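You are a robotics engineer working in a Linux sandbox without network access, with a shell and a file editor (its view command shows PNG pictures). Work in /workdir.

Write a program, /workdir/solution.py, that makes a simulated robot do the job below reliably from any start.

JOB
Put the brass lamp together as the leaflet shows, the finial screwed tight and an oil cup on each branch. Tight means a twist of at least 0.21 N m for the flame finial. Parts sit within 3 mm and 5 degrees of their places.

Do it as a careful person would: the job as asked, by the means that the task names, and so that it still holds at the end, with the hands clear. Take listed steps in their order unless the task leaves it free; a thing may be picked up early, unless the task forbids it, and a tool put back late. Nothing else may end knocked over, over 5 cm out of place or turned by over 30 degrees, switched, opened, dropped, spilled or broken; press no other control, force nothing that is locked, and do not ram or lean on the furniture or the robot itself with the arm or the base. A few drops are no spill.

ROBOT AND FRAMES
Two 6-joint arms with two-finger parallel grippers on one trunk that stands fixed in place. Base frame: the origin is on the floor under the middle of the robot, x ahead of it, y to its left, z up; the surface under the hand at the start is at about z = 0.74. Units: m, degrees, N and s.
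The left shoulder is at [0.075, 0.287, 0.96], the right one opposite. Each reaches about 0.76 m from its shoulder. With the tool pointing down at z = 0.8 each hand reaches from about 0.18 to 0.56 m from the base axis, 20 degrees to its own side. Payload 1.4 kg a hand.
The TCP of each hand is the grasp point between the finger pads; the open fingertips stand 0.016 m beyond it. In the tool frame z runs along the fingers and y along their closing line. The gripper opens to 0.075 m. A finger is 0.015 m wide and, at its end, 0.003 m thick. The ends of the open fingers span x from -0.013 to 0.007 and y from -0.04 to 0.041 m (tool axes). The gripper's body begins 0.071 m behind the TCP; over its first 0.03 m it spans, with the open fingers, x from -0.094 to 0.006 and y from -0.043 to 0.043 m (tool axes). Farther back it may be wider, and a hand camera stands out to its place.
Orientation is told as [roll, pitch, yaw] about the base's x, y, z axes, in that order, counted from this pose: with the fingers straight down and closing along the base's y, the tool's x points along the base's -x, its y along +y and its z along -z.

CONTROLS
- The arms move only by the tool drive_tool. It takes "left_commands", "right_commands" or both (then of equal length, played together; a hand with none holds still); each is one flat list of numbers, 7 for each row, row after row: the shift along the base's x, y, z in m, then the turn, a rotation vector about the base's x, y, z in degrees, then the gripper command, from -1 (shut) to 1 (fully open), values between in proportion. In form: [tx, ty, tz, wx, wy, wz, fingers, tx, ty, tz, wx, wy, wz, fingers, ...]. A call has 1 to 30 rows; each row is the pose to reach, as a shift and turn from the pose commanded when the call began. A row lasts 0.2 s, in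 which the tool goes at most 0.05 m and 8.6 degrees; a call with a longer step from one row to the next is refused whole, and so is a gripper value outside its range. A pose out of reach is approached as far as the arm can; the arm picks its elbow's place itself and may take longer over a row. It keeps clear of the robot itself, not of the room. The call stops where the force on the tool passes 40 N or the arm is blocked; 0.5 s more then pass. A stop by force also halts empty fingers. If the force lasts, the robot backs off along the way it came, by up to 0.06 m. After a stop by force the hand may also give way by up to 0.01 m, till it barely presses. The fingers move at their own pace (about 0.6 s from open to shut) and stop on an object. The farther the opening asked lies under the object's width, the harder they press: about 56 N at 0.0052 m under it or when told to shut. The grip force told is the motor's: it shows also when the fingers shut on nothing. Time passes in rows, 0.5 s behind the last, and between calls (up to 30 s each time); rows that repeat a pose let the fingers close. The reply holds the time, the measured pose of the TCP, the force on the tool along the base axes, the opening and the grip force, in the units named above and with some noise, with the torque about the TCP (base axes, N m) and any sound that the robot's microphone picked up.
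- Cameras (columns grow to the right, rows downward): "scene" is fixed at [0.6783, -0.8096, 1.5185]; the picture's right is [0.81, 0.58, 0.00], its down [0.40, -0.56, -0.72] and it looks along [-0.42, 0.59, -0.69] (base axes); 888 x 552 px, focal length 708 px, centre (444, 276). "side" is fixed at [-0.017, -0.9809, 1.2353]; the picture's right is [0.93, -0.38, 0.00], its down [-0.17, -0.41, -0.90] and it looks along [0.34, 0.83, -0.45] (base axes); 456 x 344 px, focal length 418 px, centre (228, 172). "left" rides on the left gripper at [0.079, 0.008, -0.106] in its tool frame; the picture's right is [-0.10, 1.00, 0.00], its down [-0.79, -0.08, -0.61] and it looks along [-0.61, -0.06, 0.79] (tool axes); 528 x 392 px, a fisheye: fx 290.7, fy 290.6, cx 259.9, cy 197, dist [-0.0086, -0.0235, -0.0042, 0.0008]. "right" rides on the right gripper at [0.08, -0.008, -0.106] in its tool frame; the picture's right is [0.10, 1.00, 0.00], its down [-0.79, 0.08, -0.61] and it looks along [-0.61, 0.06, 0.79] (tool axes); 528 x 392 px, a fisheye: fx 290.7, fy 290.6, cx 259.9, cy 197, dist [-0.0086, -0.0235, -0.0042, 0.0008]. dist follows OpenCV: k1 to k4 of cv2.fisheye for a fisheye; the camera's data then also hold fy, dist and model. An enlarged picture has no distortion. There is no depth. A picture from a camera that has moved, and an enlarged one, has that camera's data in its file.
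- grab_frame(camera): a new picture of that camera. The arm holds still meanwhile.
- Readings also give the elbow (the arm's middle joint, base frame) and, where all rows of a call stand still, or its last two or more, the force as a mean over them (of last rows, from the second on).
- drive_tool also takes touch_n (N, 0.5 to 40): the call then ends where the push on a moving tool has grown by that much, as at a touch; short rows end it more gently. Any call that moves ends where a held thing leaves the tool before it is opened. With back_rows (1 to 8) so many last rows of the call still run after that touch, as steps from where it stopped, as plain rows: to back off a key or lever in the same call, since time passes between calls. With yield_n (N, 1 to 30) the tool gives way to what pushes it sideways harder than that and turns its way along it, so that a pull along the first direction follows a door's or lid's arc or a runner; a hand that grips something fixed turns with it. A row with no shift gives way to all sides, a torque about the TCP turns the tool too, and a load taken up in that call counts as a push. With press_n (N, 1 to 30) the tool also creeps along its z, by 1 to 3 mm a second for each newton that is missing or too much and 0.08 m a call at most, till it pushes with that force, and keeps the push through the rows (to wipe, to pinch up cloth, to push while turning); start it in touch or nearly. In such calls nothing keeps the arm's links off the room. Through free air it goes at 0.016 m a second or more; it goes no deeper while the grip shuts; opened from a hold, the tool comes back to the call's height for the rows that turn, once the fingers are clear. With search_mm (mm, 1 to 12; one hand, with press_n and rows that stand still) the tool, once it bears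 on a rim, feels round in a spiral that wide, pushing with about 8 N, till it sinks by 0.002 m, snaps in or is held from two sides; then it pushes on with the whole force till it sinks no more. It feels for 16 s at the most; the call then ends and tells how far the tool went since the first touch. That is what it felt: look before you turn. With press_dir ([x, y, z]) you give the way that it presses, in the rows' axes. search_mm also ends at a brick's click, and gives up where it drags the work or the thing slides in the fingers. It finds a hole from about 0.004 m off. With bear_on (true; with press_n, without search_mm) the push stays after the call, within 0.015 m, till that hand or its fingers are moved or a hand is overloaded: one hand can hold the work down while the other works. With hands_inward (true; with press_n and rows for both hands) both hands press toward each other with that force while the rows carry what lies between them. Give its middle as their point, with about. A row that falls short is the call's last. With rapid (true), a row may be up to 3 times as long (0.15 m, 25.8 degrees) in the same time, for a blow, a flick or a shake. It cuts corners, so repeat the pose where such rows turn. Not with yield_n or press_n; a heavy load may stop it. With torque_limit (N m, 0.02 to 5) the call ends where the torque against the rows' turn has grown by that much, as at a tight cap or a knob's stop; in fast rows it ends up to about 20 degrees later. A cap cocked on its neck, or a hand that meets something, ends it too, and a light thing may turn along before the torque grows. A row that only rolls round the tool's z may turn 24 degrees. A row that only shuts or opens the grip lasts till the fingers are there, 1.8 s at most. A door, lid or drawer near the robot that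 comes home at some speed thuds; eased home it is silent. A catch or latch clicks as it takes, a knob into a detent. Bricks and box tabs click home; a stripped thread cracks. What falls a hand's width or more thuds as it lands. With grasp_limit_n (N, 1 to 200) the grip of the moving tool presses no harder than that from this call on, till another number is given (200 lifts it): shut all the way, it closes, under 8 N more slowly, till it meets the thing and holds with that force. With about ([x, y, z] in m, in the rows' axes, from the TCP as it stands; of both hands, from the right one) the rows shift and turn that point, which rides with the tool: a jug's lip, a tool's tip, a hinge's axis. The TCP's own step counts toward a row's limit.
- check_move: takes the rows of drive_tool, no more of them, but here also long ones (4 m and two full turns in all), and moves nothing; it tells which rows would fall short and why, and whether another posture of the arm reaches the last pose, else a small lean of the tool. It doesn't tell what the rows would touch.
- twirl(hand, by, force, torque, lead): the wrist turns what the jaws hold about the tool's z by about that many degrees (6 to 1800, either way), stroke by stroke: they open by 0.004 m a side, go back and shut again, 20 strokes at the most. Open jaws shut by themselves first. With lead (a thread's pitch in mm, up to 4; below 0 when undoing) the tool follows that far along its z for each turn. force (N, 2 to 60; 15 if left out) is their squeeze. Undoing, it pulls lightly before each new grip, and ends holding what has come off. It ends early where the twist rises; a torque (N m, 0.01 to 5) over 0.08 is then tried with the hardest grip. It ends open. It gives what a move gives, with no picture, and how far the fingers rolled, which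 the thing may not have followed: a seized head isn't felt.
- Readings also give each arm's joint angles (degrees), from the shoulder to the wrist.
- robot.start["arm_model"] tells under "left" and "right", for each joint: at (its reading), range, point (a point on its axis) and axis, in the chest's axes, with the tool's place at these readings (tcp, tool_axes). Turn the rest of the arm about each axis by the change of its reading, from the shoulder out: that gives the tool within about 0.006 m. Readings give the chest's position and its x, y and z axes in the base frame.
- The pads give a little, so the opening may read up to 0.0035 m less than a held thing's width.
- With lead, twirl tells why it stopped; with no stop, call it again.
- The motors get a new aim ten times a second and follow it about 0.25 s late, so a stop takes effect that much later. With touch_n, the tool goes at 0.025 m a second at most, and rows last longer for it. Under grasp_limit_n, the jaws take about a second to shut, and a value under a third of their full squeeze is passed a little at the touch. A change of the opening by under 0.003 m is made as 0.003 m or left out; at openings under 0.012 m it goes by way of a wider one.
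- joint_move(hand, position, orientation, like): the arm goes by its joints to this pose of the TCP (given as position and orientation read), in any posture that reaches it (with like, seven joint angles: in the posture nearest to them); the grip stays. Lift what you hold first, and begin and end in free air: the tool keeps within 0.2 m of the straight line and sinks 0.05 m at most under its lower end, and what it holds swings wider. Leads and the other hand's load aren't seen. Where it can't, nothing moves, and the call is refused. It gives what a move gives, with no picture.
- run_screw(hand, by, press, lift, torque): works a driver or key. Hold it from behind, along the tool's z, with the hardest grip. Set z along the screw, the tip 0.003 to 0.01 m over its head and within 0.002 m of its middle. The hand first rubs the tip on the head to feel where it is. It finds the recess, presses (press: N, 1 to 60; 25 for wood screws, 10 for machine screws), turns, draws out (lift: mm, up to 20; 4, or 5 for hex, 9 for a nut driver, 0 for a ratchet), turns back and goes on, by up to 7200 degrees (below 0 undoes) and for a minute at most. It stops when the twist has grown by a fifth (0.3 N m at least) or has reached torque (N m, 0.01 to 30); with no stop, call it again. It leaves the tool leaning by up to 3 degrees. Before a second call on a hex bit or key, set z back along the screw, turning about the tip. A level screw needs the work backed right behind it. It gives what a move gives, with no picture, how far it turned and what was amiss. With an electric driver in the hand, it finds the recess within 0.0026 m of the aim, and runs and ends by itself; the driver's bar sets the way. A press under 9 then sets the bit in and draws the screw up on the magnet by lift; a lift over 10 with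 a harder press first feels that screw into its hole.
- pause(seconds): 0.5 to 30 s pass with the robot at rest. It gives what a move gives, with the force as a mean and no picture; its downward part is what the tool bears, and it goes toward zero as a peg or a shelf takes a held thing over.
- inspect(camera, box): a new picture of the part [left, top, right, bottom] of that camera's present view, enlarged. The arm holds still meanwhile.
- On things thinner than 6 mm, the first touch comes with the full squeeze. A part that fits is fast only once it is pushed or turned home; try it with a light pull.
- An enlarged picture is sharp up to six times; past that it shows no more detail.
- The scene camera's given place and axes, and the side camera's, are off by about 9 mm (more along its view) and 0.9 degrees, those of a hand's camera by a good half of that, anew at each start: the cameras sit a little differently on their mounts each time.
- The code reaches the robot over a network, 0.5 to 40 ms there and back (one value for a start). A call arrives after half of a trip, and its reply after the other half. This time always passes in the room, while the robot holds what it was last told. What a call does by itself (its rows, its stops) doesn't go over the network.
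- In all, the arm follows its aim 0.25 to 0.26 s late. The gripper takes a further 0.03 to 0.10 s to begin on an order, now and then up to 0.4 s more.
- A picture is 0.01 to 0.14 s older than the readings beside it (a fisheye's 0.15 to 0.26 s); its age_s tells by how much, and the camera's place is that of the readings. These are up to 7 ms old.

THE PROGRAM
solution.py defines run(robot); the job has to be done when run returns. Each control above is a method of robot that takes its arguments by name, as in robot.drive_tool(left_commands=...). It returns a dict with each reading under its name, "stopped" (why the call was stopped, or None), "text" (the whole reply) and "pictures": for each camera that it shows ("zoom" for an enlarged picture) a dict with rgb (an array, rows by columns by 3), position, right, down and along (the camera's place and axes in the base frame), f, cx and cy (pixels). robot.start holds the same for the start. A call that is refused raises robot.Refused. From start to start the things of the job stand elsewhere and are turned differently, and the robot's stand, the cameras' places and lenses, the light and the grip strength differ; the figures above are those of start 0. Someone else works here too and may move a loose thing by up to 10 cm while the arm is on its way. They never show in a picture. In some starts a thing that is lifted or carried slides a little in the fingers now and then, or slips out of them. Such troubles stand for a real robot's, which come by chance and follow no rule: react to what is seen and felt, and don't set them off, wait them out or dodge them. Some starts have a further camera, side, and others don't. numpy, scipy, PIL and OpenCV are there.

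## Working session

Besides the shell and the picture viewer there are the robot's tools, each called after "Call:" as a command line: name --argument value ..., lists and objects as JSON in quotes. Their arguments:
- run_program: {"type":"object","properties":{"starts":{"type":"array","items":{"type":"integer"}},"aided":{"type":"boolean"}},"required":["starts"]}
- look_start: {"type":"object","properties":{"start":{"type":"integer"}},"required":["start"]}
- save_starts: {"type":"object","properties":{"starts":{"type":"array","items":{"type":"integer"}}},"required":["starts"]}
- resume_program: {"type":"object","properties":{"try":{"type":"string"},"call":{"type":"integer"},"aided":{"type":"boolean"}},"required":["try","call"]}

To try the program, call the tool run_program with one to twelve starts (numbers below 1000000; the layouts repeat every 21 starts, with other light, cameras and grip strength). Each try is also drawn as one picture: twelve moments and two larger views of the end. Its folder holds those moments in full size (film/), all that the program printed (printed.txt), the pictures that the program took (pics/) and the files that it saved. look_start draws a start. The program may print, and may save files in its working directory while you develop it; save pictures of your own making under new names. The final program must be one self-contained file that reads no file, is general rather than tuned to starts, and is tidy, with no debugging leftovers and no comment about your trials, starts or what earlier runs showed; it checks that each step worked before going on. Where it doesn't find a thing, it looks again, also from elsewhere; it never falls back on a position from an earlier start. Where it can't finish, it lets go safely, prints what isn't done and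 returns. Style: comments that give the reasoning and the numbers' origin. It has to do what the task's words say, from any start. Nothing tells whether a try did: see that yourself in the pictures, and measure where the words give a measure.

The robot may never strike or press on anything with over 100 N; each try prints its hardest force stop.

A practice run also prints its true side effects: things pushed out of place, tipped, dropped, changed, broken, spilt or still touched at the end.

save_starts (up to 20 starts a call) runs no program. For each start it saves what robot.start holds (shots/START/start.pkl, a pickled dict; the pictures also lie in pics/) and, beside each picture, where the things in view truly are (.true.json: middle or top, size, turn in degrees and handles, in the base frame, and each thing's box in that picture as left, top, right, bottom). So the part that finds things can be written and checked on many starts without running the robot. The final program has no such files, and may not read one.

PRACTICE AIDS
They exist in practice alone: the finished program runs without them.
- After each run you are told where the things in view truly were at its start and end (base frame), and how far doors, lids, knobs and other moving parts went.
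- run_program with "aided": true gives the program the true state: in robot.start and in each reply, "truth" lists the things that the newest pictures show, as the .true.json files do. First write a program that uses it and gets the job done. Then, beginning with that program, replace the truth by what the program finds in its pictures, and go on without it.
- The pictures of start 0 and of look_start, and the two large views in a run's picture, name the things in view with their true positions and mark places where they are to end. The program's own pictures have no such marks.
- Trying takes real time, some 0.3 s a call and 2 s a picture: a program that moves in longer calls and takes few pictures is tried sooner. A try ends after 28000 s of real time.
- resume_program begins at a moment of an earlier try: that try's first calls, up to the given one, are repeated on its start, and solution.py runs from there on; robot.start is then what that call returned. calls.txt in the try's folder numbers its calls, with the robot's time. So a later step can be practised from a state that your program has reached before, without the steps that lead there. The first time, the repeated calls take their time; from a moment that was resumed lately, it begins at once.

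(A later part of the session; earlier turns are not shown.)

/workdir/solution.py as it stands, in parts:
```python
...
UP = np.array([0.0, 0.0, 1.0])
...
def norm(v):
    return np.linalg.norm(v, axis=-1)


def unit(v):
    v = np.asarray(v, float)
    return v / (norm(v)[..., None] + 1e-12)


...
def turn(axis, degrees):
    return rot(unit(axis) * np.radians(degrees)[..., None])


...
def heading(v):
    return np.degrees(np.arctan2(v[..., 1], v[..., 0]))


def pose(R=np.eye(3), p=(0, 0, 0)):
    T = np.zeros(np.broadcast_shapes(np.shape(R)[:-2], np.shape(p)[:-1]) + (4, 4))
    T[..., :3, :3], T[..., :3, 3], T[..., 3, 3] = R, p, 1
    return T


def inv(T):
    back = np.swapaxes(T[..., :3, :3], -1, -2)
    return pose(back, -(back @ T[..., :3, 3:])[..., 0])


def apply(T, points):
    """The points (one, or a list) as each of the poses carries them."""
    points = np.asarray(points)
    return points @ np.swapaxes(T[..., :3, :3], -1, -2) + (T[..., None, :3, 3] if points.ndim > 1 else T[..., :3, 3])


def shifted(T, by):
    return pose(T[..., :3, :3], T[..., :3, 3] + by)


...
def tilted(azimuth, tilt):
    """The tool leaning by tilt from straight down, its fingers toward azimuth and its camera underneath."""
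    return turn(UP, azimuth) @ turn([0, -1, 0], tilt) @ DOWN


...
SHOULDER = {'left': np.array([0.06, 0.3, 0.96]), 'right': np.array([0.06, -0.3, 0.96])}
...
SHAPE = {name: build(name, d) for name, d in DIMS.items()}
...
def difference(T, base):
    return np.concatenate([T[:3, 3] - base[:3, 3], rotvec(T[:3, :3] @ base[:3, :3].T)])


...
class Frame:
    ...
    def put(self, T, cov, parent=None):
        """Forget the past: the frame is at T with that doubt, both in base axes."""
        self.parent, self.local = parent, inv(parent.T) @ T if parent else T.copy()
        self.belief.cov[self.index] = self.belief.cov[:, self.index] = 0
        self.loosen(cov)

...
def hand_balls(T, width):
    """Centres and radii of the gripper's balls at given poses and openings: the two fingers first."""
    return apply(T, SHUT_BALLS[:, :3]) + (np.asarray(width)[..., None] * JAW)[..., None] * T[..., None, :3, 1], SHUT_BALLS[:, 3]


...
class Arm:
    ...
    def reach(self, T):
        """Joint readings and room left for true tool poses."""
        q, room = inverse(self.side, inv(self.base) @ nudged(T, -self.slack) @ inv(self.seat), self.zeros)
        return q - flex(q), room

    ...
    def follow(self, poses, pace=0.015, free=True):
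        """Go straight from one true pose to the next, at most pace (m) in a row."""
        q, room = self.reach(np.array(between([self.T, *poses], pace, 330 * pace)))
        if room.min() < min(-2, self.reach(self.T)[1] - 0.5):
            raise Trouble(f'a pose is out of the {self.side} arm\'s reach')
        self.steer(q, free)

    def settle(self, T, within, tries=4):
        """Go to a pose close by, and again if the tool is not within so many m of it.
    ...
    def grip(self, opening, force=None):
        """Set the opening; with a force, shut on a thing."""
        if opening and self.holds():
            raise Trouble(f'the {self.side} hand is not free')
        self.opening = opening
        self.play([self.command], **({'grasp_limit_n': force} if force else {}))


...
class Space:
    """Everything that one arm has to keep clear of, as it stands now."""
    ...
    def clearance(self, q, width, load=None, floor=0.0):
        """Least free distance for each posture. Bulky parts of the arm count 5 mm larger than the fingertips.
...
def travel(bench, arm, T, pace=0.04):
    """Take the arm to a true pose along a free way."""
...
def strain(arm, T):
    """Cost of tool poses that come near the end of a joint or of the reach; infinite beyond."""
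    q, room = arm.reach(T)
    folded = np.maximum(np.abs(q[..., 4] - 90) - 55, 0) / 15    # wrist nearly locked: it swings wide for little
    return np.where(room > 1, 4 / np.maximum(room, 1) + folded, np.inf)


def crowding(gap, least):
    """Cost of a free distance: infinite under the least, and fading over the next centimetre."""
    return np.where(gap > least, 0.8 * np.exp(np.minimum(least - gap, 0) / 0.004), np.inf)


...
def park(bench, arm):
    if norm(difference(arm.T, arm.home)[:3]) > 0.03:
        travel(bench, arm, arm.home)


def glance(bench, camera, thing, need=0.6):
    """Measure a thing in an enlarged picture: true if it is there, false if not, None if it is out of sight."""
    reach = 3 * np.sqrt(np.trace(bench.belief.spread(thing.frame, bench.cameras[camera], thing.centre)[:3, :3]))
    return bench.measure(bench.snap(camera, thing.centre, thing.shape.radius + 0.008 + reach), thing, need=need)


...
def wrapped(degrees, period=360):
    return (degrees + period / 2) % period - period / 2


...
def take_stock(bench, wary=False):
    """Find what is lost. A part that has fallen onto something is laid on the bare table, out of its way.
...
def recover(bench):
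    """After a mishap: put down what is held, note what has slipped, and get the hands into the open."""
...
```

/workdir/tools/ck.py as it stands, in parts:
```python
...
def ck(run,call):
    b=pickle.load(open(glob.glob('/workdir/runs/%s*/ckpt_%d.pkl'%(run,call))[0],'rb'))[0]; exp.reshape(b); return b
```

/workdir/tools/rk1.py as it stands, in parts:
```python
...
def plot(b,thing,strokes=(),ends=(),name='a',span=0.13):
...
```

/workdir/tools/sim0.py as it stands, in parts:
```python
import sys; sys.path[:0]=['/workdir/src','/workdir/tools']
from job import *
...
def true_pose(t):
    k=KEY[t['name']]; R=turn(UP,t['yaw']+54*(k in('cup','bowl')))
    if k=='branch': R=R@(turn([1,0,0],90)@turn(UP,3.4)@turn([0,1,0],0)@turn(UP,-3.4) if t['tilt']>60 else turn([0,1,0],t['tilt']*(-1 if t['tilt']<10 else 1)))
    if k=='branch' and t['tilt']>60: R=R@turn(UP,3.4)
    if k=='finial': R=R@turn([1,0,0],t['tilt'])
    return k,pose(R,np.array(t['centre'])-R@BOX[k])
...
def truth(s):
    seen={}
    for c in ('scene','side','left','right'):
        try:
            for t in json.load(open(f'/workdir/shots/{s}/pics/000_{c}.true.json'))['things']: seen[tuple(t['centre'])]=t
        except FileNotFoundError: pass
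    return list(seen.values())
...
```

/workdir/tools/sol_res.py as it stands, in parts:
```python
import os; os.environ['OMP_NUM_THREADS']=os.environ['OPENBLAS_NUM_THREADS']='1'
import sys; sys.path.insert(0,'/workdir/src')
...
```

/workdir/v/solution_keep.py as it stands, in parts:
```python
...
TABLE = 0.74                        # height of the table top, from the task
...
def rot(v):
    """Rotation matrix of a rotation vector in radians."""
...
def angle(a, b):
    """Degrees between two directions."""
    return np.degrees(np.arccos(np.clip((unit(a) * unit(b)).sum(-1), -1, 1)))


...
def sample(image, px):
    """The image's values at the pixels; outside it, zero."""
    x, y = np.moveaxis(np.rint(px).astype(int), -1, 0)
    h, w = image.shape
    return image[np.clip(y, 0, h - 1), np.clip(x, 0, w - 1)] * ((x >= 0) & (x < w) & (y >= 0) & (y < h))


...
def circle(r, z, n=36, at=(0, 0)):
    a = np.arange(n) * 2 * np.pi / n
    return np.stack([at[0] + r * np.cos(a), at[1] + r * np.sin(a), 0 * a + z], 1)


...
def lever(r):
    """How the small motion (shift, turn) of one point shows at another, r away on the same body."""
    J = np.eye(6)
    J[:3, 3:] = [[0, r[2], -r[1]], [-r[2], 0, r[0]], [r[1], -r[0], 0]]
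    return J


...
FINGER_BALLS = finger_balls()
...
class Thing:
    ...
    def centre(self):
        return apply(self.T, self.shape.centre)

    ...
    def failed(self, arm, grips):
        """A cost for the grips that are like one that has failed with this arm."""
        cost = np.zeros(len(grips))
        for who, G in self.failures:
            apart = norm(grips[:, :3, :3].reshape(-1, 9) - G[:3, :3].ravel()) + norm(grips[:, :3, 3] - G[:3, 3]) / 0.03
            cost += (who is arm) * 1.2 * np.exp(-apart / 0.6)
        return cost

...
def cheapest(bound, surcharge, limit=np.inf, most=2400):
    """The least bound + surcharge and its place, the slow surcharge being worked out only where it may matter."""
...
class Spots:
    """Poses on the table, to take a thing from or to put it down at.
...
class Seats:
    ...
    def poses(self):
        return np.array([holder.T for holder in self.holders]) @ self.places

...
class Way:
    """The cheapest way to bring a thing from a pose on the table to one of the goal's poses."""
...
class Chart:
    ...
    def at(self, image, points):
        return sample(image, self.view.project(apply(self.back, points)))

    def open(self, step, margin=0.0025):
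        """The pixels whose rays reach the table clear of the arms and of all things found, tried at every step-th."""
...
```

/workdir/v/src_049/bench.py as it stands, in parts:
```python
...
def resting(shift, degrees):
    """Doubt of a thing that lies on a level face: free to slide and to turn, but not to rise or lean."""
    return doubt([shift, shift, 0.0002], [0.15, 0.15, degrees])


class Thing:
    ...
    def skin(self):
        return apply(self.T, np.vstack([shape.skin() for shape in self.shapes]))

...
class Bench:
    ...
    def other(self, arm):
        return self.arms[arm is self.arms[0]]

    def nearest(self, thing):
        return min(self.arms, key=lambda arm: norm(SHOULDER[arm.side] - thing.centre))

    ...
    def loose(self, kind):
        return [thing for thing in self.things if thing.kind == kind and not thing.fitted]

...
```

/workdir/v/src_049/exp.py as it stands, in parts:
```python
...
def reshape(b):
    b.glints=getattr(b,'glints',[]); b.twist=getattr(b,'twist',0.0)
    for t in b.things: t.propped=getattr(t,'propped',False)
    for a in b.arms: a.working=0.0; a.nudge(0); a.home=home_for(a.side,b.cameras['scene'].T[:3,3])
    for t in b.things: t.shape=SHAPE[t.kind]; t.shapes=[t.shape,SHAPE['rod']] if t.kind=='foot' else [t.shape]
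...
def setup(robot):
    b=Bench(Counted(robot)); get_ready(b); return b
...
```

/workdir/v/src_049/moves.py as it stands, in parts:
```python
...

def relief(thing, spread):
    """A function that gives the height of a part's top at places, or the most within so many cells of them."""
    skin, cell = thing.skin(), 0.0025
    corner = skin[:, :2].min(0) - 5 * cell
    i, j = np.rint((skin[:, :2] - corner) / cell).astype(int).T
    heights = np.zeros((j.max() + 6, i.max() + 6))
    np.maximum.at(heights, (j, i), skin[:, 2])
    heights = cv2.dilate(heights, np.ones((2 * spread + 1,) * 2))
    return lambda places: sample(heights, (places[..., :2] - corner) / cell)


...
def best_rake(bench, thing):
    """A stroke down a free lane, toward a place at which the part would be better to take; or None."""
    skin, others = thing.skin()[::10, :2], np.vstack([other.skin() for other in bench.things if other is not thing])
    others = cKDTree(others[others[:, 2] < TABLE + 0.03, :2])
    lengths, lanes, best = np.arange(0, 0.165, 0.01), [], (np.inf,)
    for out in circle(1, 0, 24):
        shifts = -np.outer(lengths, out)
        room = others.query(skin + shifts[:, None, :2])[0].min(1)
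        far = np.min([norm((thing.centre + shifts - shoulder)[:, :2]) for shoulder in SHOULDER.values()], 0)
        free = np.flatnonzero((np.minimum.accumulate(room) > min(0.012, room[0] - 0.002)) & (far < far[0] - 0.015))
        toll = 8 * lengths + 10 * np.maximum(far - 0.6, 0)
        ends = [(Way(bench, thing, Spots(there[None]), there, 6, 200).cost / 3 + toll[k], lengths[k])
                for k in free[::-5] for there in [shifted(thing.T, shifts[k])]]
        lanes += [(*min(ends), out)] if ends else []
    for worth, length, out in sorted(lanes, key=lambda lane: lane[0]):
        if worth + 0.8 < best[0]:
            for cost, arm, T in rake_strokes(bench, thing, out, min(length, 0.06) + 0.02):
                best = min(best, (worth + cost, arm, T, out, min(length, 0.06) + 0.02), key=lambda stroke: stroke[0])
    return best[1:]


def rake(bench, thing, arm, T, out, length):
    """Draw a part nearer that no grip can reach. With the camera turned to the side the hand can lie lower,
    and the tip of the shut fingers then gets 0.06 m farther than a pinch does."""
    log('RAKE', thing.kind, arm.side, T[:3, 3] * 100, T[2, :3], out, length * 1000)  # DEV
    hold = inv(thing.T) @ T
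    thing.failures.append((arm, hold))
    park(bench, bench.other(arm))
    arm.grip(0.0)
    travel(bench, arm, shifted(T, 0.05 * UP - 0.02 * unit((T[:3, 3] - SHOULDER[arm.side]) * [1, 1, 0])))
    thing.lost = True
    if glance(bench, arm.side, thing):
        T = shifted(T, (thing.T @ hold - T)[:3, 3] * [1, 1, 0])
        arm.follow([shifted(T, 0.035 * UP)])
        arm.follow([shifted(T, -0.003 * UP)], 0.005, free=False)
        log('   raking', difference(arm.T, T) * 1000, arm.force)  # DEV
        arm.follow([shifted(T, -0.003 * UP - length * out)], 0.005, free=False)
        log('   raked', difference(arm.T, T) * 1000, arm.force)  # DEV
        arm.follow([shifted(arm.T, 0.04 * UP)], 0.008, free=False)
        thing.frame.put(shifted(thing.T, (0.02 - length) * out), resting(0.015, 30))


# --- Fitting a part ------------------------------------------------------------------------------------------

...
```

```bash
cd /workdir; cat > tools/sol_drag.py <<'E'
import os; os.environ['OMP_NUM_THREADS']=os.environ['OPENBLAS_NUM_THREADS']='1'
import sys; sys.path.insert(0,'/workdir/src')
from exp import *
cv2.setNumThreads(1)
POINTS={'tenon':(0,0,-0.009),'post':(0.0035,0,0.009),'bend':(0.02,0,0.026),'mid':(0.032,0,0.0163),'bend2':(0.045,0,0.0075)}
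def drag(b,thing,where,depth,length=0.025):
    arm=b.nearest(thing); p=apply(thing.T,POINTS[where]); skin=thing.skin()
    out=unit((p-SHOULDER[arm.side])*[1,1,0]); best=None
    for tilt in (45,50,57):
        for roll in (-90,90):
            R=tilted(heading(out),tilt)@turn(UP,roll)
            c,r=hand_balls(pose(R),0.0); k=np.argmin(c[:,2]-r); low=c[(c[:,2]-r)<c[k,2]-r[k]+0.001].mean(0); low[2]=c[k,2]-r[k]
            top=skin[norm((skin-p)[:,:2])<0.004,2].max()
            T=pose(R,np.r_[p[:2],top]-low)
            cost=strain(arm,T)+strain(arm,shifted(T,0.02*UP))+crowding(Space(b,arm,[thing],other=False).clearance(arm.reach(np.array([T,shifted(T,-length*out-depth*UP)]))[0],0.0,floor=0.008).min(),0.003)
            if np.isfinite(cost) and (best is None or cost<best[0]): best=cost,T,tilt
    if not best: log('DRAG',where,'no pose',norm((p-SHOULDER[arm.side])[:2])); return
    T=best[1]; hold=inv(thing.T)@T
    park(b,b.other(arm)); arm.grip(0.0)
    travel(b,arm,shifted(T,0.04*UP-0.02*out))
    if not glance(b,arm.side,thing): log('not seen'); return
    T=shifted(T,(thing.T@hold-T)[:3,3]*[1,1,0]); before=thing.T; p=apply(before,POINTS[where])
    arm.settle(shifted(T,0.006*UP),0.001)
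    arm.follow([shifted(T,-depth*UP)],0.005,free=False); e0=difference(arm.T,T)[:3]*1000; f0=arm.force
    arm.follow([shifted(T,-depth*UP-length*out)],0.005,free=False); e1=difference(arm.T,T)[:3]*1000; f1=arm.force
    arm.follow([shifted(arm.T,0.03*UP)],0.008,free=False)
    thing.frame.put(shifted(thing.T,-0.5*length*out),resting(0.015,30)); thing.lost=True
    take_stock(b)
    thing=min(b.loose('branch'),key=lambda t:norm(t.T[:3,3]-before[:3,3]))
    moved=(apply(thing.T,POINTS[where])-p)*1000
    log('DRAG',where,'depth',depth*1000,'tilt',best[2],'r %.3f'%norm((p-SHOULDER[arm.side])[:2]),'down',e0,'end',-e1@out,e1[2],'F',f0,f1,'point moved',-moved@out,moved@np.cross(UP,out),'turned',wrapped(heading(thing.T[:3,0])-heading(before[:3,0]),360),'up',thing.T[2,:3])
    return thing
@guarded
def run(robot):
    DEV.cap=700; DEV.pics=False
    b=setup(robot)
    lying=sorted((t for t in b.loose('branch') if abs(t.T[2,1])>0.9),key=lambda t:-norm((t.centre-SHOULDER['right'])[:2]))
    s=int(os.getcwd().split('start')[-1]); k=s
    for thing in lying[:2]:
        for n in range(4):
            k+=1
            order=sorted(POINTS,key=lambda w:norm((apply(thing.T,POINTS[w])-SHOULDER['right'])[:2]))
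            try: thing=drag(b,thing,order[0] if n==0 else order[k%3],(0.004,0.008,0.012)[k%3]) or thing
            except Trouble as e: log('TROUBLE',e); recover(b)
E
cp tools/sol_drag.py solution.py; grep -n "def nearest" -A4 src/bench.py; for s in 4 7 15 17 18 20 1; do python3 - <<E
import sys; sys.path.insert(0,'/workdir/tools'); sys.path.insert(0,'/workdir/src')
from sim0 import *
out=[]
for t in truth($s):
    k,T=true_pose(t); c=apply(T,SHAPE[k].centre); r=min(norm((c-x)[:2]) for x in SHOULDER.values())
    if r>0.62: out.append('%s r%.3f (%.2f %.2f) up%s'%(k,r,c[0],c[1],np.round(T[2,:3],1)))
print($s,out)
E
done
```

```text
100:    def nearest(self, thing):
101-        return min(self.arms, key=lambda arm: norm(SHOULDER[arm.side] - thing.centre))
102-
103-    def fitted(self, kind):
104-        return [thing for thing in self.things if thing.kind == kind and thing.fitted]
4 ['branch r0.726 (0.72 -0.01) up[0.1 1.  0. ]', 'finial r0.639 (0.69 0.20) up[ 0.   1.  -0.2]']
7 ['branch r0.703 (0.73 -0.07) up[0.1 1.  0. ]', 'cup r0.629 (0.68 -0.19) up[0. 0. 1.]']
15 ['branch r0.688 (0.69 0.02) up[0.1 1.  0. ]']
17 ['cup r0.625 (0.66 -0.14) up[0. 0. 1.]', 'branch r0.694 (0.69 -0.00) up[0.1 1.  0. ]']
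18 ['stout r0.627 (0.64 0.06) up[0. 0. 1.]', 'branch r0.700 (0.74 -0.14) up[-0.4  0.   0.9]', 'branch r0.715 (0.73 -0.05) up[0.1 1.  0. ]']
20 ['cup r0.656 (0.67 -0.05) up[0. 0. 1.]', 'branch r0.680 (0.73 -0.21) up[0.1 1.  0. ]', 'cup r0.641 (0.69 -0.40) up[0. 0. 1.]']
1 ['cup r0.695 (0.71 0.04) up[0. 0. 1.]', 'finial r0.650 (0.70 -0.18) up[ 0.   1.  -0.2]']
```

Call:
run_program --starts '[18,20,39,17]'

```text
start 18: the program ran to its end; ended at 175 s after 215 calls; force stops 0; side effects: none; picture: runs/057_start18/film.png
truly, at the start (base frame, m): lamp foot middle [0.497, 0.046, 0.849], turned -88.0 degrees; drip dish middle [0.652, 0.236, 0.75], turned -28.0 degrees; stout lamp stem middle [0.641, 0.063, 0.76], turned -92.0 degrees; branch ring middle [0.473, 0.384, 0.749], turned 93.0 degrees; slim lamp stem middle [0.416, 0.224, 0.765], turned -68.0 degrees; star oil bowl middle [0.661, 0.449, 0.753], turned 120.0 degrees; lamp bead middle [0.495, 0.191, 0.747], turned 81.0 degrees; lamp branch middle [0.577, -0.101, 0.753], turned 8.0 degrees; small oil cup middle [0.441, -0.192, 0.754], turned 97.0 degrees; lamp branch middle [0.595, -0.316, 0.748], turned 57.0 degrees; small oil cup middle [0.419, -0.315, 0.754], turned 35.0 degrees; lamp branch middle [0.743, -0.144, 0.753], turned -31.0 degrees; small oil cup middle [0.362, -0.185, 0.754], turned -99.0 degrees; lamp branch middle [0.729, -0.046, 0.748], turned 98.0 degrees; small oil cup middle [0.409, -0.084, 0.754], turned 42.0 degrees; flame finial middle [0.37, 0.023, 0.749], turned 46.0 degrees
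truly, at the end (base frame, m): lamp foot middle [0.497, 0.046, 0.849], turned -88.0 degrees; drip dish middle [0.652, 0.236, 0.75], turned -28.0 degrees; stout lamp stem middle [0.641, 0.063, 0.76], turned -92.0 degrees; branch ring middle [0.473, 0.384, 0.749], turned 93.0 degrees; slim lamp stem middle [0.416, 0.224, 0.765], turned -68.0 degrees; star oil bowl middle [0.661, 0.449, 0.753], turned 120.0 degrees; lamp bead middle [0.495, 0.191, 0.747], turned 81.0 degrees; lamp branch middle [0.577, -0.101, 0.753], turned 8.0 degrees; small oil cup middle [0.441, -0.192, 0.754], turned 97.0 degrees; lamp branch middle [0.594, -0.318, 0.748], turned 56.0 degrees; small oil cup middle [0.419, -0.315, 0.754], turned 35.0 degrees; lamp branch middle [0.743, -0.144, 0.753], turned -31.0 degrees; small oil cup middle [0.362, -0.185, 0.754], turned -99.0 degrees; lamp branch middle [0.727, -0.048, 0.748], turned 96.0 degrees; small oil cup middle [0.409, -0.084, 0.754], turned 42.0 degrees; flame finial middle [0.37, 0.023, 0.749], turned 46.0 degrees

start 20: the program ran to its end; ended at 242 s after 288 calls; force stops 0; side effects: none; picture: runs/057_start20/film.png
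truly, at the start (base frame, m): lamp foot middle [0.478, -0.052, 0.849], turned -74.0 degrees; drip dish middle [0.556, 0.159, 0.75], turned -55.0 degrees; stout lamp stem middle [0.403, 0.077, 0.76], turned 85.0 degrees; branch ring middle [0.415, 0.196, 0.749], turned -74.0 degrees; slim lamp stem middle [0.424, 0.416, 0.765], turned 66.0 degrees; star oil bowl middle [0.602, 0.38, 0.753], turned 178.0 degrees; lamp bead middle [0.534, 0.282, 0.747], turned -164.0 degrees; lamp branch middle [0.386, -0.387, 0.748], turned -131.0 degrees; small oil cup middle [0.667, -0.051, 0.754], turned -138.0 degrees; lamp branch middle [0.734, -0.206, 0.748], turned 163.0 degrees; small oil cup middle [0.693, -0.398, 0.754], turned 24.0 degrees; lamp branch middle [0.535, -0.293, 0.768], turned -11.0 degrees; small oil cup middle [0.404, -0.287, 0.754], turned 33.0 degrees; lamp branch middle [0.41, -0.532, 0.748], turned 43.0 degrees; small oil cup middle [0.525, -0.449, 0.754], turned -29.0 degrees; flame finial middle [0.424, -0.204, 0.749], turned 12.0 degrees
truly, at the end (base frame, m): lamp foot middle [0.478, -0.052, 0.849], turned -74.0 degrees; drip dish middle [0.556, 0.159, 0.75], turned -55.0 degrees; stout lamp stem middle [0.403, 0.077, 0.76], turned 85.0 degrees; branch ring middle [0.415, 0.196, 0.749], turned -74.0 degrees; slim lamp stem middle [0.424, 0.416, 0.765], turned 66.0 degrees; star oil bowl middle [0.602, 0.38, 0.753], turned 178.0 degrees; lamp bead middle [0.534, 0.282, 0.747], turned -164.0 degrees; lamp branch middle [0.386, -0.387, 0.748], turned -131.0 degrees; small oil cup middle [0.667, -0.051, 0.754], turned -138.0 degrees; lamp branch middle [0.726, -0.206, 0.748], turned 164.0 degrees; small oil cup middle [0.693, -0.398, 0.754],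 turned 24.0 degrees; lamp branch middle [0.535, -0.293, 0.768], turned -11.0 degrees; small oil cup middle [0.404, -0.287, 0.754], turned 33.0 degrees; lamp branch middle [0.421, -0.542, 0.748], turned 39.0 degrees; small oil cup middle [0.525, -0.449, 0.754], turned -29.0 degrees; flame finial middle [0.424, -0.204, 0.749], turned 12.0 degrees

start 39: the program ran to its end; ended at 182 s after 199 calls; force stops 0; side effects: none; picture: runs/057_start39/film.png
truly, at the start (base frame, m): lamp foot middle [0.497, 0.046, 0.849], turned -88.0 degrees; drip dish middle [0.652, 0.236, 0.75], turned -28.0 degrees; stout lamp stem middle [0.641, 0.063, 0.76], turned -92.0 degrees; branch ring middle [0.473, 0.384, 0.749], turned 93.0 degrees; slim lamp stem middle [0.416, 0.224, 0.765], turned -68.0 degrees; star oil bowl middle [0.661, 0.449, 0.753], turned 120.0 degrees; lamp bead middle [0.495, 0.191, 0.747], turned 81.0 degrees; lamp branch middle [0.577, -0.101, 0.753], turned 8.0 degrees; small oil cup middle [0.441, -0.192, 0.754], turned 97.0 degrees; lamp branch middle [0.595, -0.316, 0.748], turned 57.0 degrees; small oil cup middle [0.419, -0.315, 0.754], turned 35.0 degrees; lamp branch middle [0.743, -0.144, 0.753], turned -31.0 degrees; small oil cup middle [0.362, -0.185, 0.754], turned -99.0 degrees; lamp branch middle [0.729, -0.046, 0.748], turned 98.0 degrees; small oil cup middle [0.409, -0.084, 0.754], turned 42.0 degrees; flame finial middle [0.37, 0.023, 0.749], turned 46.0 degrees
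truly, at the end (base frame, m): lamp foot middle [0.497, 0.046, 0.849], turned -88.0 degrees; drip dish middle [0.652, 0.236, 0.75], turned -28.0 degrees; stout lamp stem middle [0.641, 0.063, 0.76], turned -92.0 degrees; branch ring middle [0.473, 0.384, 0.749], turned 93.0 degrees; slim lamp stem middle [0.416, 0.224, 0.765], turned -68.0 degrees; star oil bowl middle [0.661, 0.449, 0.753], turned 120.0 degrees; lamp bead middle [0.495, 0.191, 0.747], turned 81.0 degrees; lamp branch middle [0.577, -0.101, 0.753], turned 8.0 degrees; small oil cup middle [0.441, -0.192, 0.754], turned 97.0 degrees; lamp branch middle [0.595, -0.318, 0.748], turned 56.0 degrees; small oil cup middle [0.419, -0.315, 0.754], turned 35.0 degrees; lamp branch middle [0.743, -0.144, 0.753], turned -31.0 degrees; small oil cup middle [0.362, -0.185, 0.754], turned -99.0 degrees; lamp branch middle [0.728, -0.048, 0.748], turned 96.0 degrees; small oil cup middle [0.409, -0.084, 0.754], turned 42.0 degrees; flame finial middle [0.37, 0.023, 0.749], turned 46.0 degrees

start 17: the program ran to its end; ended at 89 s after 123 calls; force stops 0; side effects: none; picture: runs/057_start17/film.png
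truly, at the start (base frame, m): lamp foot middle [0.526, 0.009, 0.849], turned -93.0 degrees; drip dish middle [0.555, 0.166, 0.75], turned -4.0 degrees; stout lamp stem middle [0.416, 0.269, 0.76], turned -99.0 degrees; branch ring middle [0.378, 0.022, 0.749], turned 14.0 degrees; slim lamp stem middle [0.511, 0.34, 0.765], turned -178.0 degrees; star oil bowl middle [0.353, 0.428, 0.753], turned 164.0 degrees; lamp bead middle [0.355, 0.262, 0.747], turned 98.0 degrees; lamp branch middle [0.403, -0.141, 0.748], turned 87.0 degrees; small oil cup middle [0.662, -0.139, 0.754], turned -78.0 degrees; lamp branch middle [0.48, -0.151, 0.753], turned -85.0 degrees; small oil cup middle [0.43, -0.409, 0.754], turned 83.0 degrees; lamp branch middle [0.688, -0.004, 0.748], turned 72.0 degrees; small oil cup middle [0.566, -0.362, 0.754], turned -103.0 degrees; lamp branch middle [0.464, -0.284, 0.748], turned -1.0 degrees; small oil cup middle [0.37, -0.269, 0.754], turned -91.0 degrees; flame finial middle [0.448, 0.156, 0.749], turned 36.0 degrees
truly, at the end (base frame, m): lamp foot middle [0.526, 0.009, 0.849], turned -93.0 degrees; drip dish middle [0.555, 0.166, 0.75], turned -4.0 degrees; stout lamp stem middle [0.416, 0.269, 0.76], turned -99.0 degrees; branch ring middle [0.378, 0.022, 0.749], turned 14.0 degrees; slim lamp stem middle [0.511, 0.34, 0.765], turned -178.0 degrees; star oil bowl middle [0.353, 0.428, 0.753], turned 164.0 degrees; lamp bead middle [0.355, 0.262, 0.747], turned 98.0 degrees; lamp branch middle [0.403, -0.141, 0.748], turned 87.0 degrees; small oil cup middle [0.662, -0.139, 0.754], turned -78.0 degrees; lamp branch middle [0.48, -0.151, 0.753], turned -85.0 degrees; small oil cup middle [0.43, -0.409, 0.754], turned 83.0 degrees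; lamp branch middle [0.688, -0.004, 0.748], turned 72.0 degrees; small oil cup middle [0.566, -0.362, 0.754], turned -103.0 degrees; lamp branch middle [0.47, -0.282, 0.748], turned 0.0 degrees; small oil cup middle [0.37, -0.269, 0.754], turned -91.0 degrees; flame finial middle [0.448, 0.156, 0.749], turned 36.0 degrees
```

```bash
cd /workdir; cp v/solution_keep.py solution.py; grep -h "DRAG\|TROUBLE\|CRASH" runs/057_start*/log.txt | cut -c1-230
```

```text
  81 DRAG tenon no pose 0.66
  81 DRAG post no pose 0.68
  81 DRAG bend no pose 0.7
  81 DRAG tenon no pose 0.66
  81 DRAG tenon no pose 0.38
 123 DRAG bend depth 12.0 tilt 45 r 0.396 down [ 9.4  0.1 -1.1] end 24.11 -10.9 F [0.  0.4 1.9] [0.3 0.6 0.2] point moved -5.58 4.58 turned 0.52 up [0.1 1.  0. ]
 123 DRAG tenon no pose 0.38
 123 DRAG post no pose 0.39
  94 DRAG tenon depth 8.0 tilt 45 r 0.691 down [ 0.5  1.  -2.6] end 26.28 -12.38 F [-0.5 -0.6  0.4] [-0.3 -0.4 -1. ] point moved 1.62 0.72 turned -1.0 up [0.1 1.  0. ]
  94 DRAG bend2 no pose 0.72
 127 DRAG tenon depth 4.0 tilt 45 r 0.690 down [ 1.   0.2 -0.5] end 26.16 -8.97 F [-1.1 -0.4  1.3] [ 1.9  0.3 -0.5] point moved 1.64 0.22 turned -0.73 up [0.1 1.  0. ]
 127 DRAG post no pose 0.71
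 127 DRAG tenon no pose 0.5
 169 DRAG tenon depth 4.0 tilt 45 r 0.505 down [ 2.  -0.5  0.1] end 25.46 -5.5 F [ 0.3 -0.8  0.3] [ 0.9  0.7 -0.4] point moved 1.17 -1.29 turned -0.16 up [0.1 1.  0. ]
 215 DRAG post depth 8.0 tilt 45 r 0.521 down [ 5.6 -0.2 -0.3] end 18.91 -3.4 F [-1.7  0.   1.6] [ 1.9  0.2 -0.9] point moved 1.62 -1.31 turned -0.89 up [0.1 1.  0. ]
 215 DRAG bend2 no pose 0.54
  91 DRAG bend2 depth 4.0 tilt 45 r 0.668 down [1.8 0.2 0.1] end 26.65 -10.56 F [-0.8 -0.4  0.7] [ 1.9  0.1 -1.6] point moved 2.07 -0.83 turned 0.32 up [ 0.1  1.  -0. ]
 119 DRAG mid depth 8.0 tilt 50 r 0.684 down [ 3.3  1.9 -1.1] end 18.68 -0.85 F [-1.5 -0.5  1.2] [ 1.3  0.6 -0.5] point moved 4.17 0.52 turned 0.58 up [ 0.1  1.  -0. ]
 146 DRAG bend depth 12.0 tilt 57 r 0.696 down [ 4.4  1.  -2.4] end 18.54 -0.68 F [-0.8 -0.7  0.6] [1.2 0.7 0.1] point moved 7.06 -0.16 turned 2.25 up [ 0.1  1.  -0. ]
 172 DRAG bend2 depth 4.0 tilt 45 r 0.661 down [ 1.2  0.3 -0.6] end 27.58 -12.15 F [-2.1  0.7 -0.1] [1.6 0.7 0.1] point moved 1.32 0.41 turned -0.04 up [ 0.1  1.  -0. ]
 204 DRAG tenon depth 8.0 tilt 45 r 0.398 down [ 3.6 -3.  -2.3] end 26.24 -9.39 F [-1.3 -0.7  2.1] [0.4 0.7 0.2] point moved -4.29 -2.65 turned 0.92 up [ 0.1  1.  -0. ]
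 232 DRAG bend2 depth 12.0 tilt 45 r 0.427 down [ 8.4 -4.9 -0.2] end 25.8 -13.07 F [-0.7  0.8  2.6] [ 0.9 -0.2 -3. ] point moved -9.69 -2.0 turned -5.46 up [0.1 1.  0. ]
 260 DRAG tenon depth 4.0 tilt 45 r 0.408 down [ 2.6 -1.6 -0.3] end 26.06 -5.25 F [-1.5  0.9  1.6] [ 1.1 -0.4 -1.2] point moved -2.1 -0.58 turned 0.5 up [ 0.1  1.  -0. ]
 288 DRAG post depth 8.0 tilt 45 r 0.428 down [ 5.2 -3.6  0.5] end 19.31 -2.59 F [ 0.2 -0.3  2. ] [ 0.5 -0.8 -0.5] point moved -0.77 -0.33 turned -0.34 up [0.1 1.  0. ]
 102 DRAG tenon depth 8.0 tilt 45 r 0.691 down [ 2.  -0.3 -1.4] end 25.14 -10.86 F [-0.8 -1.2  0.6] [ 1.9  0.6 -2. ] point moved -0.28 -0.03 turned -0.18 up [0.1 1.  0. ]
 102 DRAG bend2 no pose 0.72
 136 DRAG tenon depth 4.0 tilt 45 r 0.692 down [2.5 0.  1.1] end 25.4 -8.24 F [-0.8 -0.4 -0.5] [ 0.8  0.2 -0.5] point moved 2.8 0.27 turned -1.16 up [0.1 1.  0. ]
 136 DRAG post no pose 0.71
 136 DRAG tenon no pose 0.5
 171 DRAG tenon depth 4.0 tilt 45 r 0.504 down [ 2.1 -0.6 -0.2] end 26.08 -6.81 F [0.5 0.1 1.4] [ 1.7  0.  -1.2] point moved -0.86 -0.35 turned -0.03 up [0.1 1.  0. ]
 199 DRAG post depth 8.0 tilt 45 r 0.522 down [ 4.5 -2.1  0.8] end 18.88 -2.19 F [-2.7  0.   1.7] [ 1.   0.2 -0.4] point moved 0.93 -0.77 turned -0.99 up [ 0.1  1.  -0. ]
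 199 DRAG bend2 no pose 0.54
```

```bash
cd /workdir
cp src/moves.py v/moves_old.py; cat tools/ed; grep -n "def circle" -A4 src/*.py; grep -n "def sample" -A8 src/*.py; python3 - <<'E'
import sys; sys.path.insert(0,'/workdir/tools')
from ck import *
from job import *
b=ck('043_start165',61); arm=b.arms[1]
az=heading(np.array([.73,-.05,0])-SHOULDER['right']); out=turn(UP,az)[:,0]
b.things=[t for t in b.things if t.kind=='foot']; b.clutter=np.array([[5.,5,5]])
sp=Space(b,arm,other=False)
print(len(FINGER_BALLS[FINGER_BALLS[:,2]>-.02]))
for roll in (-110,-100,-90,-80,-70,-55,55,70,80,90,100,110):
    row=[]
    for aside in (-30,-15,0,15,30):
        best=(0,0)
        for tilt in range(35,66,2):
            R=tilted(az+aside,tilt)@turn(UP,roll); r=np.arange(.66,.75,.001)
            tips=SHOULDER['right']*[1,1,0]+r[:,None]*out+[0,0,TABLE+.004]
            q,room=arm.reach(pose(R,tips-R@[0,0,.016])); ok=(room>1.5)&(sp.clearance(q,0.0,floor=.008)>.003)
            if ok.any(): best=max(best,(round(r[ok].max()*1000),tilt))
        row.append(best)
    print(roll,row)
E
```

```text
#!/bin/bash
# ed <<'E' ... : python with sub() imported, cwd /workdir/src
cd /workdir/src; (echo "import sys; sys.path.insert(0,'/workdir/tools'); from sub import sub"; cat) | python3 -
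src/shapes.py:162:def circle(r, z, n=36, at=(0, 0)):
src/shapes.py-163-    a = np.arange(n) * 2 * np.pi / n
src/shapes.py-164-    return np.stack([at[0] + r * np.cos(a), at[1] + r * np.sin(a), 0 * a + z], 1)
src/shapes.py-165-
src/shapes.py-166-
src/view.py:4:def sample(image, px):
src/view.py-5-    """The image's values at the pixels; outside it, zero."""
src/view.py-6-    x, y = np.moveaxis(np.rint(px).astype(int), -1, 0)
src/view.py-7-    h, w = image.shape
src/view.py-8-    return image[np.clip(y, 0, h - 1), np.clip(x, 0, w - 1)] * ((x >= 0) & (x < w) & (y >= 0) & (y < h))
src/view.py-9-
src/view.py-10-
src/view.py-11-class View:
src/view.py-12-    """One picture with its lens."""
51
-110 [(0, 0), (694, 49), (715, 49), (0, 0), (0, 0)]
-100 [(663, 53), (698, 53), (720, 53), (727, 53), (0, 0)]
-90 [(673, 61), (709, 61), (731, 61), (738, 61), (729, 61)]
-80 [(672, 61), (707, 61), (728, 61), (735, 61), (727, 61)]
-70 [(675, 63), (708, 63), (729, 63), (736, 63), (727, 63)]
-55 [(676, 63), (708, 63), (726, 63), (727, 61), (718, 61)]
55 [(718, 61), (727, 61), (726, 63), (706, 63), (675, 63)]
70 [(727, 63), (736, 63), (728, 63), (707, 63), (673, 63)]
80 [(727, 61), (735, 61), (727, 61), (705, 61), (670, 61)]
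90 [(730, 61), (738, 61), (730, 61), (707, 61), (671, 61)]
100 [(0, 0), (727, 53), (719, 53), (697, 53), (661, 53)]
110 [(0, 0), (0, 0), (714, 49), (693, 49), (0, 0)]
```

```bash
cd /workdir; cat > /tmp/new_rake.py <<'E'
PRONG = FINGER_BALLS[FINGER_BALLS[:, 2] > -0.02] * [1, 0, 1, 2]     # balls that fill the end of the shut fingers


def riser(thing):
    """A function that tells how far the shut fingers have to rise from their poses, to lie on top of the part."""
    skin, cell = thing.skin(), 0.0025
    corner = skin[:, :2].min(0) - 5 * cell
    i, j = np.rint((skin[:, :2] - corner) / cell).astype(int).T
    heights = np.zeros((j.max() + 6, i.max() + 6))
    np.maximum.at(heights, (j, i), skin[:, 2])

    def rise(T):
        centres = apply(T, PRONG[:, :3])
        return np.maximum(sample(heights, (centres[..., :2] - corner) / cell) - centres[..., 2] + PRONG[:, 3], 0).max(-1)

    return rise


def pushed(thing, T, stroke):
    """Where the middle of a part ends up when the shut fingers make the stroke from each of the poses.

    Wherever they meet, the part gives way as things do on a rough table: along the push, turning by its lever."""
    tree, P = cKDTree(thing.skin() - thing.centre), pose(p=np.tile(thing.centre, (len(T), 1)))
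    spread, each = (tree.data[:, :2] ** 2).sum(1).mean(), np.arange(len(T))
    for done in np.linspace(0, 1, int(norm(stroke) / 0.002)):
        centres = apply(shifted(T, done * stroke), PRONG[:, :3])
        apart, nearest = tree.query((centres - P[:, None, :3, 3]) @ P[:, :3, :3], distance_upper_bound=0.01)
        k = (apart - PRONG[:, 3]).argmin(1)
        touch = apply(P, tree.data[nearest[each, k] % tree.n, None])[:, 0]
        normal, lever_arm = unit(touch - centres[each, k]) * [1, 1, 0], (touch - P[:, :3, 3]) * [1, 1, 0]
        push = normal + 0.6 * unit(stroke)      # with the friction of the finger
        spin = np.cross(lever_arm, push) / spread
        given = ((push + np.cross(spin, lever_arm)) * unit(normal)).sum(1)
        by = np.clip(PRONG[k, 3] - apart[each, k], 0, 0.003) * (given > 0) / np.maximum(given * norm(normal), 0.3)
        P = pose(rot(spin * by[:, None]) @ P[:, :3, :3], P[:, :3, 3] + push * by[:, None])
    return P[:, :3, 3]


def remoteness(points):
    return np.min([norm((points - shoulder)[..., :2]) for shoulder in SHOULDER.values()], 0)


def rake_strokes(bench, thing, stroke, limit):
    """The cost, the arm and the first pose of each arm's best way to take a part along with this stroke."""
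    grid, rise, way = np.arange(-0.06, 0.06, 0.004), riser(thing), unit(stroke)
    tips = np.array([(x, y, 0) for x in grid for y in grid]) + [*thing.centre[:2], TABLE + 0.004]
    tips = tips[cKDTree(thing.skin()[:, :2]).query(tips[:, :2])[0] < 0.03]
    for arm in bench.arms:
        azimuth = heading(thing.centre - SHOULDER[arm.side])
        if angle(-way, turn(UP, azimuth)[:, 0]) > 80:       # a finger that is pushed tip first digs into the table
            continue
        R = np.array([tilted(azimuth + aside, tilt) @ turn(UP, roll)
                      for aside in (-15, 0, 15) for tilt in (35, 44, 51, 57, 61) for roll in (-90, -70, 70, 90)])
        T, space = pose(R, tips[:, None] - R @ [0, 0, 0.016]), Space(bench, arm, [thing], other=False)
        # Most promising is a finger that comes down beside the part, has much of it to climb, and draws through its middle.
        start = rise(T)
        hook = np.max([rise(shifted(T, s * way)) for s in (0.006, 0.012, 0.018, 0.024)], 0) - start
        askew = np.abs((tips - thing.centre) @ np.cross(UP, way))[:, None]
        bound = (start / 0.01 + np.where(hook > 0.002, np.exp(-hook / 0.004), np.inf) + askew / 0.06
                 + thing.failed(arm, (inv(thing.T) @ T).reshape(-1, 4, 4)).reshape(hook.shape)
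                 + sum(strain(arm, shifted(T, by)) for by in (0, 0.035 * UP, stroke)) / 4)
        bound[bound > np.sort(bound, 1)[:, 3:4]] = np.inf

        def surcharge(i, j):
            q = arm.reach(np.array([shifted(T[i, j], by) for by in (0.04 * UP, 0, stroke / 2, stroke, stroke + 0.04 * UP)]))[0]
            cost = crowding(space.clearance(q, 0.0, floor=0.008).min(0), 0.003)
            # The finger may come down 2.5 mm off to any side, and the soft arm lets it climb as much.
            tries = shifted(T[i, j][np.isfinite(cost), None], circle(0.0025, 0, 4)).reshape(-1, 4, 4)
            ends = pushed(thing, shifted(tries, np.outer(rise(tries) + 0.0025, UP)), stroke)
            # Near the end of the reach, whatever is not drawn nearer may be lost for good.
            gain = np.minimum((ends - thing.centre) @ way, max(remoteness(thing.centre), 0.68) - remoteness(ends))
            missed = np.exp(-gain / 0.015).reshape(-1, 4).mean(1)
            cost[np.isfinite(cost)] += np.where(missed < 0.9, 5 * missed, np.inf)
            return cost

        cost, place = cheapest(bound, surcharge, limit, 240)
        if place:
            log('      stroke', arm.side, cost, start[place] * 1000, hook[place] * 1000, way)  # DEV
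            yield cost, arm, T[place]


def best_rake(bench, thing):
    """A stroke down a free lane, toward a place at which the part would be better to take; or None."""
    skin, others = thing.skin()[::10, :2], np.vstack([other.skin() for other in bench.things if other is not thing])
    others = cKDTree(others[others[:, 2] < TABLE + 0.03, :2])
    lengths, lanes, best = np.arange(0, 0.165, 0.01), [], (np.inf,)
    for way in circle(1, 0, 24):
        shifts = np.outer(lengths, way)
        room, far = others.query(skin + shifts[:, None, :2])[0].min(1), remoteness(thing.centre + shifts)
        free = np.flatnonzero((np.minimum.accumulate(room) > min(0.012, room[0] - 0.002)) & (far < far[0] - 0.015))
        toll = 8 * lengths + 10 * np.maximum(far - 0.6, 0)
        ends = [(Way(bench, thing, Spots(there[None]), there, 6, 200).cost / 3 + toll[k], lengths[k])
                for k in free[::-5] for there in [shifted(thing.T, shifts[k])]]
        lanes += [(min(ends)[0], way * (min(min(ends)[1], 0.06) + 0.02))] if ends else []
    for worth, stroke in sorted(lanes, key=lambda lane: lane[0]):
        if worth + 0.8 < best[0]:
            for cost, arm, T in rake_strokes(bench, thing, stroke, best[0] - worth):
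                best = min(best, (worth + cost, arm, T, stroke), key=lambda option: option[0])
    return best[1:]


def rake(bench, thing, arm, T, stroke):
    """Draw a part nearer that no grip can reach. With the camera turned to the side the hand can lie lower,
    and the tip of the shut fingers then gets 0.06 m farther than a pinch does."""
    log('RAKE', thing.kind, arm.side, T[:3, 3] * 100, T[2, :3], stroke * 1000, 'from', thing.centre * 100, remoteness(thing.centre) * 1000)  # DEV
    hold = inv(thing.T) @ T
    thing.failures.append((arm, hold))
    park(bench, bench.other(arm))
    arm.grip(0.0)
    travel(bench, arm, shifted(T, 0.05 * UP - 0.02 * unit((T[:3, 3] - SHOULDER[arm.side]) * [1, 1, 0])))
    thing.lost = True
    if glance(bench, arm.side, thing):
        T = shifted(T, (thing.T @ hold - T)[:3, 3] * [1, 1, 0])
        arm.settle(shifted(T, 0.035 * UP), 0.002, 2)
        arm.follow([shifted(T, -0.003 * UP)], 0.005, free=False)
        log('   raking', difference(arm.T, T) * 1000, arm.force)  # DEV
        arm.follow([shifted(T, stroke - 0.003 * UP)], 0.005, free=False)
        log('   raked', difference(arm.T, T) * 1000, arm.force)  # DEV
        arm.follow([shifted(arm.T, 0.04 * UP)], 0.008, free=False)
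        thing.frame.put(shifted(thing.T, stroke - 0.02 * unit(stroke)), resting(0.015, 30))


E
python3 - <<'E'
s=open('/workdir/src/moves.py').read()
a=s.index('def relief('); b=s.index('# --- Fitting a part')
open('/workdir/src/moves.py','w').write(s[:a]+open('/tmp/new_rake.py').read()+s[b:])
E
cat > tools/rk2.py <<'E'
from rk1 import *
import moves
DEV.on=True; DEV.f=sys.stdout
for call,name in ((61,'b'),(90,'c'),(255,'f')):
    b=ck('043_start165',call)
    thing=min(b.loose('branch'),key=lambda t:norm(t.centre[:2]-[.72,-.05]))
    t0=time.time(); s=best_rake(b,thing); print(call,thing.centre*100,time.time()-t0, s[0].side, s[1][:3,3]*100,s[1][2,:3], s[2]*1000, remoteness(thing.centre))
    e=pushed(thing,s[1][None],s[2]); print('end',e*100,remoteness(e))
    plot(b,thing,[(s[1],s[2])],[shifted(thing.T,e[0]-thing.centre)],name=name)
E
cd tools; python3 rk2.py; python3 mont.py ../v/a.png 3 0.8 ../v/b.png ../v/c.png ../v/f.png
```

```text
   0       stroke right 6.34 9.01 3.94 [-0.5 -0.9  0. ]
61 [73.  -4.8 74.9] 13.545560121536255 right [72.4 -6.5 75.3] [-0.3  0.8 -0.5] [-20.  -34.6   0. ] 0.7154708276549205
end [[72.4 -8.7 74.9]] [0.7]Traceback (most recent call last):
  File "/workdir/tools/rk2.py", line 7, in <module>
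    t0=time.time(); s=best_rake(b,thing); print(call,thing.centre*100,time.time()-t0, s[0].side, s[1][:3,3]*100,s[1][2,:3], s[2]*1000, remoteness(thing.centre))
                                                                                      ~^^^
IndexError: tuple index out of range
```

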